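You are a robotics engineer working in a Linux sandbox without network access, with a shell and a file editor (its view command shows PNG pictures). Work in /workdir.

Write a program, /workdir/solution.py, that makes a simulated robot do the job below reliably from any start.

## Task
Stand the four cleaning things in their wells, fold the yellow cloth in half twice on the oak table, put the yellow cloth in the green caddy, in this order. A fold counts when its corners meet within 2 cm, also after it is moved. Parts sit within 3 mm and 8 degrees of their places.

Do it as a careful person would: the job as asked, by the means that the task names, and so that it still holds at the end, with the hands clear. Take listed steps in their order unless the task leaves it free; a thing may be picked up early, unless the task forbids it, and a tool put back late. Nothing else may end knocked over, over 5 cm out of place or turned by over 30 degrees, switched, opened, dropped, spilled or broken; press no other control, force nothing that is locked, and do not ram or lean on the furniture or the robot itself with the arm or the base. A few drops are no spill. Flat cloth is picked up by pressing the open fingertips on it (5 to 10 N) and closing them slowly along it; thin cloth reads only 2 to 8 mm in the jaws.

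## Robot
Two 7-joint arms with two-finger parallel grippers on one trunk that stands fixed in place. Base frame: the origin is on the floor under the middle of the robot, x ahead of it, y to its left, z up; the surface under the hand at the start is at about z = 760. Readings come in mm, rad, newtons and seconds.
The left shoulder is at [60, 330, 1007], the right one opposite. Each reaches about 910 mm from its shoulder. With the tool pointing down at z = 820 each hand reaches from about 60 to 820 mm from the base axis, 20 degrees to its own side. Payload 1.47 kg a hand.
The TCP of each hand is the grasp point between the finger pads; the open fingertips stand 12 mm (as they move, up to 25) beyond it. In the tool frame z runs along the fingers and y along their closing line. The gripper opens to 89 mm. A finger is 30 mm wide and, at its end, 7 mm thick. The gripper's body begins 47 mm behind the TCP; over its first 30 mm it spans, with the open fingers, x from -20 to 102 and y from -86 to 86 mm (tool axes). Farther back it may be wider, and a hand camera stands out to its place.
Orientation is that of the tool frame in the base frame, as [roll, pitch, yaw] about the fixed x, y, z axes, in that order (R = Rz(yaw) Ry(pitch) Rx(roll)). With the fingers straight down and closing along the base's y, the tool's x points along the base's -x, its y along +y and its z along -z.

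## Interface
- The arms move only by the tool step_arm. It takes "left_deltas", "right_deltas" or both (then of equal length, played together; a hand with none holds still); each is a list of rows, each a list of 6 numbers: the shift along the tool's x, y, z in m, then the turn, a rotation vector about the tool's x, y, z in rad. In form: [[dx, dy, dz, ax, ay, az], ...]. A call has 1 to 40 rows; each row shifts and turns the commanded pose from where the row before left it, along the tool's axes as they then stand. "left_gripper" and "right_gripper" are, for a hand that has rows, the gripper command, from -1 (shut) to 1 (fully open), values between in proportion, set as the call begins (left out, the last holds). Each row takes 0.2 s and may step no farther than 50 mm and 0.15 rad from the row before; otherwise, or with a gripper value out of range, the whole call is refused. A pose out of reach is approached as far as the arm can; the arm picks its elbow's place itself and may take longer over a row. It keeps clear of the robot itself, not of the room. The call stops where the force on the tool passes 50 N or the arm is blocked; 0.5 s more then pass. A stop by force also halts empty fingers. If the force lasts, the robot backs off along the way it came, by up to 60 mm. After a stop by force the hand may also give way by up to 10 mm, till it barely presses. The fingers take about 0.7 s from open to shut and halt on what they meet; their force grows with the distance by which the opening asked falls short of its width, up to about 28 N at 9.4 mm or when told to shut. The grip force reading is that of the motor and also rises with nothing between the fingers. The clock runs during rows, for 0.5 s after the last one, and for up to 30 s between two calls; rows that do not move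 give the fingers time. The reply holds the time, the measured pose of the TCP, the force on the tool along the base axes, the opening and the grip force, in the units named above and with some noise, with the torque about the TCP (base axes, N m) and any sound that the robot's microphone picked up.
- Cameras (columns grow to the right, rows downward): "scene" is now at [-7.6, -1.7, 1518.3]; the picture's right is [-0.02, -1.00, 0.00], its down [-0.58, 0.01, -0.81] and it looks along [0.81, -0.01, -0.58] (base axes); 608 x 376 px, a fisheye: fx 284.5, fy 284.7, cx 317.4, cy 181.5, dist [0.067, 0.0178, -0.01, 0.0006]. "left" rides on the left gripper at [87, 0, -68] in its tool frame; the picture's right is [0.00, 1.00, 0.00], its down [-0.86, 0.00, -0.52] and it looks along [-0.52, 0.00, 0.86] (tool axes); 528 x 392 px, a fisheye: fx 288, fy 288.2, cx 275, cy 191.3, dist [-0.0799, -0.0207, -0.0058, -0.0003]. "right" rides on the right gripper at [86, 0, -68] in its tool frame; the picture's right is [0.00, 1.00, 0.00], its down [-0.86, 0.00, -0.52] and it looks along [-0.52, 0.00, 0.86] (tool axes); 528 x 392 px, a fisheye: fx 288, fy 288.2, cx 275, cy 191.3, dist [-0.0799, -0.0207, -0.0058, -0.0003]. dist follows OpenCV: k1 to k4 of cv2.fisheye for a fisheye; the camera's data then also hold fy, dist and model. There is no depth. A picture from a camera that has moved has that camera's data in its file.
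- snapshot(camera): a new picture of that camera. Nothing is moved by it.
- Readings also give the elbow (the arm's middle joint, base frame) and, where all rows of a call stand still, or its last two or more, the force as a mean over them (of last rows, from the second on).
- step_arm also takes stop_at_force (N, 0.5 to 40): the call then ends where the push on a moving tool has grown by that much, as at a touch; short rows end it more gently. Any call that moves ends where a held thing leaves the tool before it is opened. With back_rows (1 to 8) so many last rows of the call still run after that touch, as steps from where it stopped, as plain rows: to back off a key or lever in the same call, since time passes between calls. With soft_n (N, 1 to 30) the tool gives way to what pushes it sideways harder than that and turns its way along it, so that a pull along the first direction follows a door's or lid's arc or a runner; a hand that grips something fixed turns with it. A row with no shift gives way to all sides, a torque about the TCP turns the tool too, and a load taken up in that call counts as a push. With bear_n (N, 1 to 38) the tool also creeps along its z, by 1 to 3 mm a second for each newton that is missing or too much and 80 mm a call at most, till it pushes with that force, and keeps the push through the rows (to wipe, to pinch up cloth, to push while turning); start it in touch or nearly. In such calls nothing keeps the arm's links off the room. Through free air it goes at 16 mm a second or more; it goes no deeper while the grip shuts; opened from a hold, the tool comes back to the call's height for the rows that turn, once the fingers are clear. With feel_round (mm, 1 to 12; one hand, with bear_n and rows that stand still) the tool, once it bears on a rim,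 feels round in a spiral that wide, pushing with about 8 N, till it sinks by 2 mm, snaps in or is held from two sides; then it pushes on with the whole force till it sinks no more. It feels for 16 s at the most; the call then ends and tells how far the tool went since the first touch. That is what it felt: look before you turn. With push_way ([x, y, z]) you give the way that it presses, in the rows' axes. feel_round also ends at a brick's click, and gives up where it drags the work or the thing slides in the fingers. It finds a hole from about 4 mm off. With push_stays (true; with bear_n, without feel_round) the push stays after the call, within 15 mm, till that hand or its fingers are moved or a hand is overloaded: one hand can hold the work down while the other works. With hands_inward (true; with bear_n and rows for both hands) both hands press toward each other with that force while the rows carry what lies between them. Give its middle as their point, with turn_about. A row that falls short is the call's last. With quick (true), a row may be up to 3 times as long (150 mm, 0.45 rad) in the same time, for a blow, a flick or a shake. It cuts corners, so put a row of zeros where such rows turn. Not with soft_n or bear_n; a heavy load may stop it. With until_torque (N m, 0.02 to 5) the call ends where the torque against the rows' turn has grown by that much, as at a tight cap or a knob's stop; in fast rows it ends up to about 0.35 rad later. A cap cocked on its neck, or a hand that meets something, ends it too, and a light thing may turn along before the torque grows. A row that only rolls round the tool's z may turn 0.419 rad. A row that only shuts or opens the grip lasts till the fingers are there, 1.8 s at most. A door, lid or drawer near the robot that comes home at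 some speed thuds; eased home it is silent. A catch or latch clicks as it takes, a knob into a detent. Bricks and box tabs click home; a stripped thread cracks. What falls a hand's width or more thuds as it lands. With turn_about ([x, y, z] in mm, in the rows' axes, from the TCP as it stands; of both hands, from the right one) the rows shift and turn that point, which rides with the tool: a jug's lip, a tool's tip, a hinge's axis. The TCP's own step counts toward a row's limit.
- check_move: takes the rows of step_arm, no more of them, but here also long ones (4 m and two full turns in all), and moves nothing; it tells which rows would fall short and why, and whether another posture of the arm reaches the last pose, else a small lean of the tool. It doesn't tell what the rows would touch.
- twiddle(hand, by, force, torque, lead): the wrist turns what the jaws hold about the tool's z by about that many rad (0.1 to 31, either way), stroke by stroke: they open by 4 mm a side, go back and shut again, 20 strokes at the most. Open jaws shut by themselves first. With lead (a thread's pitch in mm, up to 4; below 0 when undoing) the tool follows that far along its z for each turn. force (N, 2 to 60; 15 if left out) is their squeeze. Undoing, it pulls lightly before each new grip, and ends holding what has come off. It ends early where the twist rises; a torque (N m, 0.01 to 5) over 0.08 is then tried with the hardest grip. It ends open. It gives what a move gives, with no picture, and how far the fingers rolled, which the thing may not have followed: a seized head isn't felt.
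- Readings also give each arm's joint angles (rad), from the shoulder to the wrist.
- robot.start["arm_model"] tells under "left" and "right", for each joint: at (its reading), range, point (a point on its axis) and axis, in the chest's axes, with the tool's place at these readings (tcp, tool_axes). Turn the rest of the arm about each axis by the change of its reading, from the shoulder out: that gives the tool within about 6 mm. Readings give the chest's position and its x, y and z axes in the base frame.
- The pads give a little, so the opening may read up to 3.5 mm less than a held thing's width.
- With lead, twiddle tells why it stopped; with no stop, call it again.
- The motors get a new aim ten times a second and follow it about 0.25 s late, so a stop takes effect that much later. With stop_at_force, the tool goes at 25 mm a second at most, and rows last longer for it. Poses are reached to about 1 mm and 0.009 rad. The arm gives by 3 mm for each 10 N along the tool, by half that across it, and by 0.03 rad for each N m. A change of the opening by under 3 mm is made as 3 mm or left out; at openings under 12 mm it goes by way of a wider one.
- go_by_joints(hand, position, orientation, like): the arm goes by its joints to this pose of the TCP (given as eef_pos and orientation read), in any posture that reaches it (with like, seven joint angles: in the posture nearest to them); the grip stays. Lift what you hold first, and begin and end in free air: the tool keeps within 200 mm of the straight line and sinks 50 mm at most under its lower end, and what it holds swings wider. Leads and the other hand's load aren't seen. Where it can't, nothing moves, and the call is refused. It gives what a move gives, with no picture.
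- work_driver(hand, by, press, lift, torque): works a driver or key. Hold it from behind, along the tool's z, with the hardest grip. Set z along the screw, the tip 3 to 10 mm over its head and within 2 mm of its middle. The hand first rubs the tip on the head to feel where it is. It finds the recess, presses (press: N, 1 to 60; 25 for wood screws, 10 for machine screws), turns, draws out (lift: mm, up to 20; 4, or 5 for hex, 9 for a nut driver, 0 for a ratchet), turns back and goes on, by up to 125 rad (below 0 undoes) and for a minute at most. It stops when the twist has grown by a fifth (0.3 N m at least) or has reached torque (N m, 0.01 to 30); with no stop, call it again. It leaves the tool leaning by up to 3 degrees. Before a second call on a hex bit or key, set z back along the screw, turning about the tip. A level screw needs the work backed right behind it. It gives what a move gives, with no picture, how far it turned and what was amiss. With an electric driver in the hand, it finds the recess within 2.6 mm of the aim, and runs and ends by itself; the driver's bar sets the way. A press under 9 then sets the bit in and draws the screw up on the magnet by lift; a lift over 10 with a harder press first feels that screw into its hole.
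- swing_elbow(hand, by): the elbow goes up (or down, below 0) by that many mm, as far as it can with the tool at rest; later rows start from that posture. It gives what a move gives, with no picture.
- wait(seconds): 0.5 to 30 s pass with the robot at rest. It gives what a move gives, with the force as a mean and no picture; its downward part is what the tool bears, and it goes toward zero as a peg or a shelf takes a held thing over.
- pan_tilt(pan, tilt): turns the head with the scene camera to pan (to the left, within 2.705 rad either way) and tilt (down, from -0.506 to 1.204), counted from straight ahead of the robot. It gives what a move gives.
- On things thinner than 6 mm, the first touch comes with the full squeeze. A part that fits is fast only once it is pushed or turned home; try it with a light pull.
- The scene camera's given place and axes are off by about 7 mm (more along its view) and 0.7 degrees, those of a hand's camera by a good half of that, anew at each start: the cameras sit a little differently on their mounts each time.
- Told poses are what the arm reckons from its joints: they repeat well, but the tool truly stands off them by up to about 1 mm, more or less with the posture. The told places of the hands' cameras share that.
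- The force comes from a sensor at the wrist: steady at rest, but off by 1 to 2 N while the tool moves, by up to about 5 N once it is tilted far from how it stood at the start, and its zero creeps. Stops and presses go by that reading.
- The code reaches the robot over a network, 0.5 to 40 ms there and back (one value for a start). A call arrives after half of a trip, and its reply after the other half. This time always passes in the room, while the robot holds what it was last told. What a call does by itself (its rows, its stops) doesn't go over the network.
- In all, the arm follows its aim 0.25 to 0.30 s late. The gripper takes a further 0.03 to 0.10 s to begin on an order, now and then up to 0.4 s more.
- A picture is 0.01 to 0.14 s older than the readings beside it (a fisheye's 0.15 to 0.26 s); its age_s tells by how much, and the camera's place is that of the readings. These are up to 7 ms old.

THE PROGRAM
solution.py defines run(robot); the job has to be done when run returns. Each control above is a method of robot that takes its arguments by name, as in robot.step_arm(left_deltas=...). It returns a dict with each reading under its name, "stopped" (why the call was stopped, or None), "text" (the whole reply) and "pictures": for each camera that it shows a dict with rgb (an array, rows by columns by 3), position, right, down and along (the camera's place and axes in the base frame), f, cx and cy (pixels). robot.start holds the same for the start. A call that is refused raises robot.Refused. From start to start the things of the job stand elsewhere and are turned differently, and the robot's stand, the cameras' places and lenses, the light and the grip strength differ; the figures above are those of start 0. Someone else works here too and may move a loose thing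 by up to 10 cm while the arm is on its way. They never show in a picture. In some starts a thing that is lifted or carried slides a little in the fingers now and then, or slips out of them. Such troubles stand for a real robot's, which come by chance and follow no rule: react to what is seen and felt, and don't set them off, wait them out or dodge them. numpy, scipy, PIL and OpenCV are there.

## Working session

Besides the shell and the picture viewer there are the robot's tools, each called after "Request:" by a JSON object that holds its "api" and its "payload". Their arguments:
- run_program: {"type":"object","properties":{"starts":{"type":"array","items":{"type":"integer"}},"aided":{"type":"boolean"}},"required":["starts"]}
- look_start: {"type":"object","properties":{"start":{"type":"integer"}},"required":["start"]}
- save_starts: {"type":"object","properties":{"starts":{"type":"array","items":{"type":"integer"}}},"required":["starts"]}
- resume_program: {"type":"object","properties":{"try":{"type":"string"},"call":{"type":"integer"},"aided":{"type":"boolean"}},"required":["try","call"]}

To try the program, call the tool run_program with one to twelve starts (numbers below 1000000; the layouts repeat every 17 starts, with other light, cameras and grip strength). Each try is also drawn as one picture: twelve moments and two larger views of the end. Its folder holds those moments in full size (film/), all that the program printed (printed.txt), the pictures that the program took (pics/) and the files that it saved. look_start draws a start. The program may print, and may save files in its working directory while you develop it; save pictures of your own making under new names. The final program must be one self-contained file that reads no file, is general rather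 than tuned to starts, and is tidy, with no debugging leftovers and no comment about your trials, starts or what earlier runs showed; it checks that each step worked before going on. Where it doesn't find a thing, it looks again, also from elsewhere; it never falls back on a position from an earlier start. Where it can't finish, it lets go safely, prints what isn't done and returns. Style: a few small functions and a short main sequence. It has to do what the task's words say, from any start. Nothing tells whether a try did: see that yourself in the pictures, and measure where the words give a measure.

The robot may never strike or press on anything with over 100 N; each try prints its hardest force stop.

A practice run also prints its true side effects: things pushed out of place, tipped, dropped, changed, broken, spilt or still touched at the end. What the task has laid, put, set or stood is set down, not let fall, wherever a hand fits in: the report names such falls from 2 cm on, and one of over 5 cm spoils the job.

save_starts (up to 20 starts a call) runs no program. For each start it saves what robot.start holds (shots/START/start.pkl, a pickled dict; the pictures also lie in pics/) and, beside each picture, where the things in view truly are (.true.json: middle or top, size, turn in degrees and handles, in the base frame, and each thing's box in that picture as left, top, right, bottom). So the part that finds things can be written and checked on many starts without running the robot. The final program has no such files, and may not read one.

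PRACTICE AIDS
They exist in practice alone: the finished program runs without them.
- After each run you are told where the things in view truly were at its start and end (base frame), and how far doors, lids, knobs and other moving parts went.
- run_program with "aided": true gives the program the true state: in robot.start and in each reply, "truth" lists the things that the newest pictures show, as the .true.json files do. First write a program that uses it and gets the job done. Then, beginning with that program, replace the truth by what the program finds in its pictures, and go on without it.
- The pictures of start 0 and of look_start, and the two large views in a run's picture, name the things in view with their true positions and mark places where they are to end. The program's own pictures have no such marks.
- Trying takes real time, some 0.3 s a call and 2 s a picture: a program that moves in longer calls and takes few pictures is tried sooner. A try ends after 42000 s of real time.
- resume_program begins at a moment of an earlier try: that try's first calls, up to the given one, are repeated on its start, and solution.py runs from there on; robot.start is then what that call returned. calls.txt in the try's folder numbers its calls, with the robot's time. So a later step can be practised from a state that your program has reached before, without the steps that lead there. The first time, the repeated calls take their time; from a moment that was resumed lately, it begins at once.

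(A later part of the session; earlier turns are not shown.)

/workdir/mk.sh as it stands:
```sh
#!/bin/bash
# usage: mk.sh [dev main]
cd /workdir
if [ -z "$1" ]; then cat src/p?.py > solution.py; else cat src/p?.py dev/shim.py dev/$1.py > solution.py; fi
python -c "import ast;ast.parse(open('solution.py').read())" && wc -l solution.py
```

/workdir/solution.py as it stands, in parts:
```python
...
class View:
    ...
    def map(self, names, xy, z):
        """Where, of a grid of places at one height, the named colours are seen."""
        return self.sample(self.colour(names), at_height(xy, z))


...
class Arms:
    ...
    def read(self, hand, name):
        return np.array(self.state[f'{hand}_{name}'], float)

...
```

```bash
cd /workdir && ./mk.sh && cp solution.py old/solution_094.py && cp -r src old/src_094; cat src/p4.py src/p5.py
```

```text
1366 solution.py


# ---------------------------------------------------------------- seeing the cloth

SIDE = 292  # of the cloth
WAY = {LEFT: 1, RIGHT: -1}  # the way round an outline from each hand's far corner toward the robot
Box = namedtuple('Box', 'middle yaw size')


def outline_in(view, centre, half=280, z=TABLE + 2):
    """The outline of the cloth within a square, counterclockwise, or None."""
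    xy = grid(centre, half)
    mask = cv2.morphologyEx(np.uint8(view.map('yellow', xy, z) > .5), cv2.MORPH_OPEN, np.ones((5, 5)))
    contours = cv2.findContours(mask, cv2.RETR_EXTERNAL, cv2.CHAIN_APPROX_NONE)[0]
    contours = [c for c in contours if cv2.contourArea(c) > 10 * half]
    if not contours:
        return None
    columns, rows = max(contours, key=cv2.contourArea)[:, 0].T
    return xy[rows, columns]


def middle_of(outline):
    moments = cv2.moments(np.float32(outline))
    return np.array([moments['m10'], moments['m01']]) / moments['m00']


def outermost(outline, direction):
    return outline[(outline @ heading(direction)).argmax()]


def box_of(outline):
    """The rectangle around an outline; its yaw is that of the side nearest to x."""
    middle, _, degrees = cv2.minAreaRect(np.float32(outline))
    yaw = wrap(np.radians(degrees), -pi / 4, pi / 2)
    return Box(np.array(middle), yaw, np.ptp(turned(outline, -yaw), axis=0))


def outline_from(outline, corner, way, length):
    """The piece of an outline that leaves a corner this way round."""
    run = outline[(norm(outline - corner, axis=1).argmin() + way * np.arange(90)) % len(outline)]
    return run[norm(run - corner, axis=1) < length]


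def side_from(outline, corner, way):
    """A corner set onto the side that leaves it this way round, and that side's direction."""
    run = outline_from(outline, corner, way, 66)[8:]
    along = np.linalg.svd(run - run.mean(0))[2][0]
    along *= np.sign(along @ (run.mean(0) - corner))
    return run.mean(0) + along * (along @ (corner - run.mean(0))), along


def left_corner(outline, way):
    """The near (way -1) or far (way 1) corner of the folded cloth's left side, set onto that side."""
    corner = outermost(outline, (2 - way) * pi / 4)
    return np.array([corner[0], np.median(outline_from(outline, corner, way, 45)[:, 1])])


def near_corners(view, outline):
    """The flat cloth's near corners by hand, each set onto its hem, and the direction away from that hem."""
    corners = {hand: outermost(outline, WAY[hand] * .75 * pi) for hand in BOTH}
    leftward = unit(corners[LEFT] - corners[RIGHT])
    onward, steps = turned(leftward, -pi / 2), np.arange(-7, 7, .25)
    yellowness = cv2.GaussianBlur(view.rgb @ [-.5, 1, -.6], (0, 0), 1)
    for hand in BOTH:
        hem = corners[hand] - np.outer(np.arange(5, 22), WAY[hand] * leftward)
        across = view.sample(yellowness, at_height(hem + steps[:, None, None] * onward, TABLE + 2)).mean(1)
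        corners[hand] = corners[hand] + steps[np.gradient(across).argmax()] * onward
    return corners, turned(unit(corners[LEFT] - corners[RIGHT]), -pi / 2)


def bend_of(outline, corner, way, length):
    """How far the piece of outline that leaves a corner strays from straight, and its direction before it bends."""
    run = outline_from(outline, corner, way, length) - corner
    aside = abs(run @ turned(unit(run[-1]), pi / 2))
    return aside.max(), unit(run[max(aside.argmax(), 14)])


def is_pleated(view, outline, corner, way):
    """Tells by the bends of the hem and the side, and by the shadows, whether a pleat lies next to a corner."""
    start, along = side_from(outline, corner, way)
    xy = start + turned(np.mgrid[10:60, 5:25].T * [1, way], angle(along))
    shade = cv2.GaussianBlur(np.log(view.sample(view.rgb[..., :2].sum(2) + 4, at_height(xy, TABLE + 2))), (0, 0), 2)
    return np.ptp(shade) > .46 or max(bend_of(outline, corner, -way, 44)[0], bend_of(outline, corner, way, 54)[0]) > 6.5


def has_flap(view, outline):
    """Tells by the shadows within the folded cloth's outline whether a part of it lies turned over."""
    xy = grid(middle_of(outline), 80)
    shade = np.log(cv2.GaussianBlur(view.sample(view.rgb.sum(2), at_height(xy, TABLE + 8)), (0, 0), 1.5) + 1)
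    within = cv2.erode(np.uint8(view.map('yellow', xy, TABLE + 2) > .5), np.ones((41, 41)), borderValue=0)
    return np.sum(np.hypot(*np.gradient(shade)) * within > .042) > 300


def heap_corners(outline):
    """The corners at the two ends of the heap's open hem, by the hand that is to take them."""
    middle = middle_of(outline)
    right = outermost(outline, angle(outermost(outline, -2.1) - middle) - .4)
    return {LEFT: outermost(outline, angle(right - middle) + 2.6), RIGHT: right}


def table_edge(views, centre, half, inward):
    """A point of the table's edge that crosses a square, given the direction from it onto the table."""
    xy = centre + turned(grid((0, 0), half), inward)
    wood = sum(view.map('wood', xy, TABLE) for view in views)
    seen = sum(view.sample(view.clear, at_height(xy, TABLE)) for view in views)
    return xy[(np.median(wood / (seen + .1), axis=1) > .5).argmax(), 0] - .5 * heading(inward)


def bare_strips(views, edge):
    """The values of y at which the table holds nothing but the cloth, as far in as the cloth needs."""
    xy = grid((edge + 150, -280), 440, 2)[152:290]
    bare = np.max([view.map('wood yellow orange', xy, TABLE) for view in views], 0)
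    return xy[0, cv2.medianBlur(bare, 5).min(0) > .4, 1]


# ---------------------------------------------------------------- handling the cloth

LEG = 116.5  # the cloth that is left on either side of a pinch at its middle
INSET = 52  # from the corners of the folded cloth to a grip on its faces


def tips_at(hand, xy, height, yaw, lean=(0, 0), limit=620):
    """The pose with the shut fingertips at this height over the table."""
    return reaching(hand, at_height(xy, TABLE + height), yaw, lean, (0, 0, TIP), limit)


def tips_of(q):
    return q[:3] + TIP * tool_axes(q)[:, 2]


def setback(opening):
    """How far open fingertips stand behind shut ones."""
    return np.interp(opening, [35, 44, 67, 89], [0, .9, 4.9, 12])


def cloth_lane(bench):
    """The y of the middle of the bare lane, as near to both arms as can be, in which the cloth is worked."""
    rim = bench.caddy.point(*np.meshgrid([-126, 126], [-96, 96]))[..., 1].min()
    left = min(-60, rim - 22, *(bench.caddy.well(item)[1] - 100 for item in ITEMS))
    for y in np.arange(left - SIDE / 2, -450, -4):
        if np.sum(abs(bench.bare - y) < SIDE / 2 + 16) >= SIDE / 2 + 15:
            return y
    raise Failed('there is no room to spread the cloth')


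def overlook(bench):
    """Looks down on the cloth with the right hand and returns its outline."""
    for aside in ((0, 0), (0, 0), (0, 0), (0, -200), (150, 0), (-100, 100)):
        centre = np.add(bench.cloth, aside)
        bench.arms.move({RIGHT: viewpoint(RIGHT, centre - [62, 0], 1160, -pi)}, opening=0)
        bench.view = bench.arms.look(RIGHT)
        outline = outline_in(bench.view, centre)
        if outline is not None:
            bench.cloth = middle_of(outline)
            if norm((bench.cloth - centre) * [1, .3]) < 35:
                return outline
    raise Failed('the cloth is not to be seen')


def press_level(arms, hands, force):
    """Presses the open fingers down and tips each hand till both of its fingers bear alike."""
    def twist(hand):
        return tool_axes(arms.pose(hand))[:, 0] @ arms.read(hand, 'torque')
    free = {hand: twist(hand) for hand in hands}
    arms.stay(hands, 5, bear_n=force)
    for _ in range(3):
        uneven = {hand: twist(hand) - free[hand] for hand in hands}
        if all(abs(uneven[hand]) < .07 and arms.read(hand, 'contact_force')[2] > force / 2 for hand in hands):
            break
        arms.step({hand: [[0, 0, 0, .07 * uneven[hand], 0, 0], [0] * 6, [0] * 6] for hand in hands}, bear_n=force)


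def slide(arms, start, yaw, way, opening=76):
    """Presses the right hand's open fingers on the cloth and slides it along a way of places and turns."""
    down = tips_at(RIGHT, start, 7 - setback(opening), yaw, limit=640)
    arms.move({RIGHT: tips_at(RIGHT, start, 70, yaw)}, {RIGHT: down}, opening=opening)
    press_level(arms, [RIGHT], 6)
    q = arms.pose(RIGHT)
    arms.attempt(*({RIGHT: q + [*(xy - start), 0, turn, 0, 0]} for xy, turn in way), stride=20, bear_n=6)
    arms.lift([RIGHT], 70)


def pinch_place(hand, xy, yaw, opening, limit=640):
    """The pose with both open fingertips on the table, leaning about the closing line if the arm needs it."""
    outward = heading(yaw) * np.sign(heading(yaw) @ (xy - SHOULDER[hand][:2]))
    for lean in np.arange(0, .6, .02):
        q = tips_at(hand, xy + min(8, 80 * lean) * outward, 15 * np.sin(lean) - setback(opening), yaw, lean * outward, 999)
        if stretch_of(hand, raised(q, 12)) < limit:
            break
    return q


def pinch(arms, places, opening):
    """Pinches up a ridge of cloth at each hand's place and tells whether all hands hold one."""
    hands = list(places)
    arms.move({hand: reaching(hand, q[:3] + [0, 0, 60], q[3], q[4:], limit=642) for hand, q in places.items()}, opening=opening)
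    arms.move({hand: raised(q, 7) for hand, q in places.items()})
    press_level(arms, hands, 8)
    arms.stay(hands, 2, bear_n=8, opening=0)
    arms.attempt({hand: raised(arms.pose(hand), 12) for hand in hands})
    return all(1.5 < arms.read(hand, 'grip_width') < 7 for hand in hands)


def unpinch(arms, hands, opening, onward=0):
    """Opens the fingers while they press on the cloth, which draws its ridge flat."""
    count = int(np.ceil(opening / 18))
    arms.stay(hands, 4, bear_n=7)
    for k in range(count):
        rows = {hand: [[*tool_axes(arms.pose(hand))[0] * onward / count / 3000, 0, 0, 0]] * 3 for hand in hands}
        arms.step(rows, opening=opening * (k + 1) / count, bear_n=7)
    arms.lift(hands, 50, stride=25)


def draw_taut(arms, holding_at, span):
    """Parts the hands, which hold the cloth between them, till it pulls. Returns a span just short of that."""
    def tension():
        return (arms.read(RIGHT, 'contact_force') - arms.read(LEFT, 'contact_force'))[1] / 2
    slack = tension()
    for span in np.arange(span + 7, SIDE + 20, 7):
        arms.move(holding_at(span))
        if tension() > slack + .6:
            return span - 5.5
    raise Failed('the cloth has slipped from a hand')


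def fetch_heap(bench):
    """Slides the heap till the left hand can reach its corner. Returns its outline."""
    for _ in range(4):
        outline = overlook(bench)
        corners = heap_corners(outline)
        shift = np.minimum([bench.edge + 180, bench.lane + 110] - corners[LEFT], [0, 200])
        if norm(corners[LEFT] - [30, 0] - SHOULDER[LEFT][:2]) < 725 or norm(shift) < 45:
            break
        corner, along = side_from(outline, corners[LEFT], 1)
        start = corner + 70 * along + 52 * turned(along, pi / 2)
        slide(bench.arms, start, wrap(angle(along), -1.5 * pi), [(start + shift, 0)], 60)
    return outline


def bare_corners(bench, outline):
    """Draws the heap's corners out from under pleats that lie next to them. Returns its outline."""
    for hand in BOTH * 2:
        corner = heap_corners(outline)[hand]
        if is_pleated(bench.view, outline, corner, WAY[hand]):
            along = bend_of(outline, corner, -WAY[hand], 44)[1]
            out = np.maximum(corner - 40 * along, [bench.edge + 12, -np.inf])
            slide(bench.arms, corner + 2 * along, angle(along) - pi, [(out, 0)], 0)
            outline = overlook(bench)
    return outline


def take_corner(arms, hand, outline):
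    """Pinches the side of the cloth next to a corner and tells whether that worked."""
    way, straight = WAY[hand], ACROSS if hand == LEFT else -pi / 2

    def place(inward, opening):
        yaw = straight + wrap(angle(along) - pi)
        return pinch_place(hand, corner + inward * along + 5 * turned(along, way * pi / 2), yaw, opening)
    corner, along = side_from(outline, heap_corners(outline)[hand], way)
    for inward, opening in ((29, 42), (44, 50), (58, 50), (36, 56)):
        q = place(inward, opening)
        arms.move({hand: reaching(hand, q[:3] + [0, 0, 110], q[3], q[4:], limit=642)}, opening=opening)
        outline = outline_in(arms.look(hand), corner)
        if outline is None or norm(outline - corner, axis=1).min() > 30:
            return False
        near = outline[norm(outline - corner, axis=1) < 36]
        corner, along = side_from(outline, outermost(near, angle(along) - way * .75 * pi), way)
        if pinch(arms, {hand: place(inward, opening)}, opening):
            return True
        unpinch(arms, [hand], opening + 6)
    return False


def take_corners(bench):
    """Takes the heap by the two corners of its open hem."""
    arms = bench.arms
    for _ in range(3):
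        outline = bare_corners(bench, fetch_heap(bench))
        arms.park(RIGHT)
        if take_corner(arms, LEFT, outline):
            q = arms.pose(LEFT)
            arms.move({LEFT: tips_at(LEFT, tips_of(q)[:2], 25, q[3], -.5 * heading(q[3]))})
            if take_corner(arms, RIGHT, outline):
                return
            arms.move({LEFT: q})
            unpinch(arms, [LEFT], 48)
        arms.park(LEFT)
    raise Failed('its corners cannot be pinched')


def spread(bench):
    """Takes the heap up by two corners and draws it flat onto the table over the front edge."""
    arms = bench.arms

    def holding_at(x, span, height):
        lean = .15 * (height > 20)
        return {LEFT: tips_at(LEFT, (bench.edge + x, bench.lane + span / 2), height, ACROSS, (0, -lean)),
                RIGHT: tips_at(RIGHT, (bench.edge + x, bench.lane - span / 2), height, -pi / 2, (0, lean))}
    bench.lane = cloth_lane(bench)
    take_corners(bench)
    arms.lift(BOTH, 90, stride=30)
    arms.move(holding_at(60, 245, 285), stride=30)
    span = draw_taut(arms, lambda span: holding_at(60, span, 285), 245)
    arms.move(*(holding_at(x, span, height) for x, height in ((-50, 285), (-50, 90), (60, 35), (230, 22))), stride=35)
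    arms.move(holding_at(238, span, 7), stride=12)
    unpinch(arms, BOTH, 36, 11)
    bench.cloth = (bench.edge + 135, bench.lane)
    arms.park(LEFT)


def pinch_middles(bench, opening, thickness, slack):
    """Pinches both sides of the flat cloth and tells whether each pinch is at the middle of its side."""
    def leg(hand):
        tips = tips_of(arms.pose(hand))[:2]
        near = outline_in(arms.look(hand), tips - LEG * onward, 70)
        return 0 if near is None else (tips - outermost(near, WAY[hand] * .75 * pi)) @ onward
    arms, outline, places = bench.arms, overlook(bench), {}
    corners, onward = near_corners(bench.view, outline)
    if abs(norm(corners[LEFT] - corners[RIGHT]) - SIDE) > 30:
        raise Failed('the cloth does not lie flat')
    for hand in BOTH:
        outward, rest = turned(onward, WAY[hand] * pi / 2), SIDE / 2 + .7 - (outline - corners[hand]) @ onward
        middle = outermost((outline + np.outer(rest, onward))[abs(rest) < 1], angle(outward))
        places[hand] = pinch_place(hand, middle - 9 * outward, ACROSS + angle(onward), opening, 646)
    held = pinch(arms, places, opening) and arms.read(LEFT, 'grip_width') > thickness
    return held and all(abs(leg(hand) - LEG) < slack for hand in BOTH)


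def flatten(bench):
    """Undoes the pinches at the middles, only ever pulling at the near half, which a push would pleat."""
    arms = bench.arms
    reach = [x for x in range(41) if stretch_of(LEFT, arms.pose(LEFT) + [x, 0, 0, 0, 0, 0]) < 644]
    unpinch(arms, BOTH, 80, max(reach, default=0))
    arms.park(LEFT)
    outline = overlook(bench)
    corners, onward = near_corners(bench.view, outline)
    starts = {hand: corners[hand] + turned((30, -14 * WAY[hand]), angle(onward)) for hand in BOTH}
    for height in (60, 8):
        arms.move({hand: tips_at(hand, starts[hand], height, ACROSS, limit=640) for hand in BOTH}, opening=0)
    arms.stay(BOTH, 6, bear_n=6)
    arms.attempt({hand: arms.pose(hand) + [bench.edge - 16 - corners[hand][0], 0, 0, 0, 0, 0] for hand in BOTH}, stride=8, bear_n=6)
    arms.lift(BOTH, 60)
    arms.park(LEFT)


def fold_once(bench):
    """Lifts the flat cloth by the middles of its sides, so that it hangs double, and lays it down.

    A thick, double ridge in the left hand is tried for first: it leaves a stiff crease that carries the next fold.
    The corners are dragged along the table before the rest comes down, so that none is tucked under.
    """
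    arms = bench.arms

    def holding_at(x, span, height):
        return {hand: tips_at(hand, (bench.edge + x, bench.lane + side * span / 2), height, ACROSS)
                for hand, side in zip(BOTH, (1, -1))}
    for opening, thickness, slack in ((69, 3.05, 5.5), (71, 3.05, 5.5), (67, 3.05, 5.5), (73, 3.05, 7.5), (69, 1.5, 7.5)):
        if pinch_middles(bench, opening, thickness, slack):
            break
        flatten(bench)
    else:
        raise Failed('its middle cannot be pinched')
    arms.move(holding_at(170, 252, 160), stride=25)
    span = draw_taut(arms, lambda span: holding_at(170, span, 160), 252)
    for x, height in ((195, 128), (160, 107), (135, 104), (110, 101)):
        arms.move(holding_at(x, span, height), stride=12)
    arms.move(holding_at(80, span, 55), holding_at(45, span, 8), stride=20)
    arms.stay(BOTH, opening=25)
    arms.lift(BOTH, 70, stride=25)
    bench.cloth = (bench.edge + 100, bench.lane)
    arms.park(LEFT)


def check_fold(outline, size):
    """Makes sure that the cloth is of the size that its folds should have left, and returns its box."""
    box = outline is not None and box_of(outline)
    if not box or abs(box.size - size).max() > 30:
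        raise Failed('the corners do not meet')
    return box


def turn_to_edge(bench, overhang, size):
    """Gives the folded cloth a quarter turn and slides its near end over the table's edge."""
    box = check_fold(overlook(bench), size)
    length, turn = box.size[1] - 8, pi / 2 - box.yaw
    clear = np.array([bench.edge + length / 2 - 3, min(box.middle[1], bench.lane + SIDE / 2 - .56 * length - 5)])
    bench.cloth = np.array([bench.edge + length / 2 - overhang, bench.lane + 65])
    slide(bench.arms, box.middle, box.yaw - pi,
          [((box.middle + 2 * clear) / 3, .2 * turn), (clear, .45 * turn), (clear, turn), (bench.cloth, turn)])


def square_up(bench, overhang):
    """Slides the folded cloth till it overhangs the table squarely. Returns its near left corner."""
    for attempt in range(6):
        outline = overlook(bench)
        box, corner = box_of(outline), left_corner(outline, -1)
        excess = bench.edge - overhang - outline[abs(outline[:, 1] - corner[1] + 28) < 20, 0].min()
        if abs(excess) < 4 + attempt / 2 and abs(box.yaw) < .06 + .02 * attempt:
            return corner
        slide(bench.arms, box.middle, box.yaw - pi / 2, [(box.middle + [excess + np.clip(excess, -4, 4), 0], -1.1 * box.yaw)])
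    raise Failed('it cannot be brought to the edge')


def swing_of(bench):
    """How far the left hand has to point to the right to reach the cloth at the table's edge."""
    return np.clip((bench.lane + 225) / 400, -.35, 0)


def pitched(bench, x, y, height, pitch):
    """The left hand by its fingertips, pitched down from level, with its closing line in the x-z plane."""
    level = tool_axes(pose((0, 0, 0), ACROSS + swing_of(bench), pi / 2 * heading(swing_of(bench))))
    axes = Rotation.from_rotvec([0, pitch, 0]).as_matrix() @ level
    return {LEFT: pose_of([x, y, TABLE + height] - TIP * axes[:, 2], axes, ACROSS)}


def scoop(bench, overhang, thickness):
    """Grips the overhanging end of the folded cloth by its faces, with all of its layers.

    The overhang has to let a finger under without drooping. Returns the grip's x and y and its depth.
    """
    arms, x = bench.arms, bench.edge + 4.5 + 15 * swing_of(bench)
    for more in (0, 4, -3, 2):
        corner = square_up(bench, overhang + more)
        y = corner[1] - INSET
        way_in = [{LEFT: reaching(LEFT, (x - 25, y + 60, 960), ACROSS)}, pitched(bench, x - 50, y, 120, .45),
                  pitched(bench, x - 50, y, -2.5, .35), pitched(bench, x, y, -2.5, .35)]
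        arms.park(RIGHT)
        arms.move(way_in[0], opening=50)
        arms.move(*way_in[1:], stride=30)
        arms.move(pitched(bench, x, y, 21.5, .35), stride=12)
        arms.stay([LEFT], opening=0)
        if arms.read(LEFT, 'grip_width') > thickness:
            return x, y, x - corner[0] + 2
        arms.stay([LEFT], opening=50)
        arms.move(*way_in[::-1], stride=20)
        arms.park(LEFT)
        slide(arms, bench.cloth, -pi / 2, [(bench.cloth + [30, 0], 0)])
    raise Failed('its layers cannot be gripped')


def smooth_flap(bench):
    """Turns back a flap that lies on the folded cloth: one finger pins the cloth, the other one opens into the flap."""
    arms, way = bench.arms, heading(-1.08)
    for inward in ((92, 62), (100, 52)):
        outline = overlook(bench)
        if not has_flap(bench.view, outline):
            return
        start = outermost(outline, .25 * pi) - inward
        arms.move(*({RIGHT: tips_at(RIGHT, start, height, angle(way) - pi / 2)} for height in (60, 10)))
        arms.stay([RIGHT], 6, bear_n=3)
        for opening in range(11, 89, 11):
            shift = at_height(5.5 * way, setback(opening - 11) - setback(opening)) @ tool_axes(arms.pose(RIGHT))
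            arms.step({RIGHT: [[*shift / 1000, 0, 0, 0], [0] * 6]}, opening=opening, bear_n=3)
        arms.lift([RIGHT], 60, stride=25)


def fold_again(bench):
    """Carries the near end of the folded strip over onto its far end."""
    arms = bench.arms
    turn_to_edge(bench, 26, (SIDE / 2, SIDE))
    x, y, depth = scoop(bench, 25, 2.2)

    def stretch(back):
        return stretch_of(LEFT, pitched(bench, x + SIDE - back - 28 - 2 * depth, y, 20, 1.5)[LEFT])
    back = next((back for back in range(0, 70, 5) if stretch(back) < 625), 70)
    way = [(-back / 2, 35, .55), (-back - 15, 55, .7)] if back else []
    way += [(-back - 20 * (back > 0), 85, 1), (10 - back, 120, 1.3), (60 - back, 125, 1.5)]
    arms.move(*(pitched(bench, x + on, y, height, pitch) for on, height, pitch in way), stride=20)
    outline = outline_in(arms.look(LEFT), (x + 120, y))
    if outline is None or arms.read(LEFT, 'grip_width') < 1.2:
        raise Failed('it has slipped from the jaws')
    far = left_corner(outline, 1)
    x, y = far - [depth + 8.5, INSET + 6]
    arms.move(*(pitched(bench, x - short, y, height, 1.5) for short, height in ((55, 100), (15, 55), (0, 20))), stride=15)
    arms.stay([LEFT], opening=36)
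    arms.move(pitched(bench, x + 8, y, 65, 1.4), stride=12)
    bench.cloth = far - SIDE / 4
    arms.park(LEFT)
    smooth_flap(bench)


def lay_in_tray(bench):
    """Lays the hanging cloth into the tray, turned over, so that it cannot curl under. Returns the hand's yaw."""
    def laying(on, height, lean):
        way = heading(yaw - pi / 2)
        return {LEFT: tips_at(LEFT, tray + on * way + (SIDE / 4 - INSET) * heading(yaw), TRAY - TABLE + height, yaw, -lean * way, 640)}
    arms = bench.arms
    for _ in range(3):
        arms.move({LEFT: tips_at(LEFT, bench.caddy.middle - [120, 160], 285, ACROSS)}, stride=30)
        if not bench.follow_caddy(arms.look(LEFT), 0):
            break
    tray = bench.caddy.point(29)
    yaw = wrap(bench.caddy.yaw, azimuth(LEFT, tray) - pi - .4, pi)
    arms.move(laying(-66, 280, 0), stride=30)
    arms.move(laying(-66, 170, 0), laying(-66, 118, .2), laying(-35, 90, .4), laying(-5, 62, .5),
              laying(23, 36, .45), laying(43, 11, .35), stride=18)
    arms.stay([LEFT], opening=22)
    arms.move(laying(57, 26, .35), laying(69, 55, .35), laying(69, 170, .2), stride=15)
    return yaw


def check_tray(bench):
    """Makes sure that the cloth lies folded in the tray, and returns its outline."""
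    outline = outline_in(bench.look_at_caddy(), bench.caddy.point(29), 130, TRAY + 6)
    if norm(check_fold(outline, SIDE / 2).middle - bench.caddy.point(29)) > 35:
        raise Failed('it does not lie in the tray')
    return outline


def stroke_corners(arms, corner, yaw):
    """Strokes the corners of the cloth in the tray outward and pats them down."""
    over, *stroke = ({LEFT: tips_at(LEFT, corner + turned(inward, yaw), TRAY - TABLE + height, yaw, limit=640)}
                     for inward, height in (((-42, 34), 140), ((-42, 34), 20), ((-17, 11), 11)))
    arms.move(over, stride=30)
    arms.move(*stroke, stride=10)
    arms.stay([LEFT], 5, bear_n=3)
    arms.lift([LEFT], 140, stride=25)


def put_in_caddy(bench):
    """Takes the folded cloth by its open side, next to its corners, and lays it into the caddy."""
    turn_to_edge(bench, 23, SIDE / 2)
    x, y, _ = scoop(bench, 23, 3.8)
    bench.arms.move(*(pitched(bench, x + on, y, height, pitch)
                      for on, height, pitch in ((5, 60, .7), (35, 130, 1.2), (55, 200, 1.4))), stride=25)
    yaw = lay_in_tray(bench)
    stroke_corners(bench.arms, outermost(check_tray(bench), yaw - pi / 4), yaw)
    check_tray(bench)
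```

```bash
cd /workdir && python3 - <<'E'
import ast,re,collections
s=open('solution.py').read(); t=ast.parse(s)
words=collections.Counter(re.findall(r'[A-Za-z_]\w*',s))
for n in ast.walk(t):
    if isinstance(n,(ast.FunctionDef,ast.ClassDef)) and words[n.name]<2: print('unused',n.name)
    if isinstance(n,ast.FunctionDef):
        st={x.id for x in ast.walk(n) if isinstance(x,ast.Name) and isinstance(x.ctx,ast.Store)}|{a.arg for a in n.args.args}
        ld={x.id for x in ast.walk(n) if isinstance(x,ast.Name) and isinstance(x.ctx,ast.Load)}
        if st-ld-{'_','self'}: print(n.name,st-ld)
print(max(map(len,s.splitlines())), [i+1 for i,l in enumerate(s.splitlines()) if len(l)>132])
E
```

```text
135 [1287]
```

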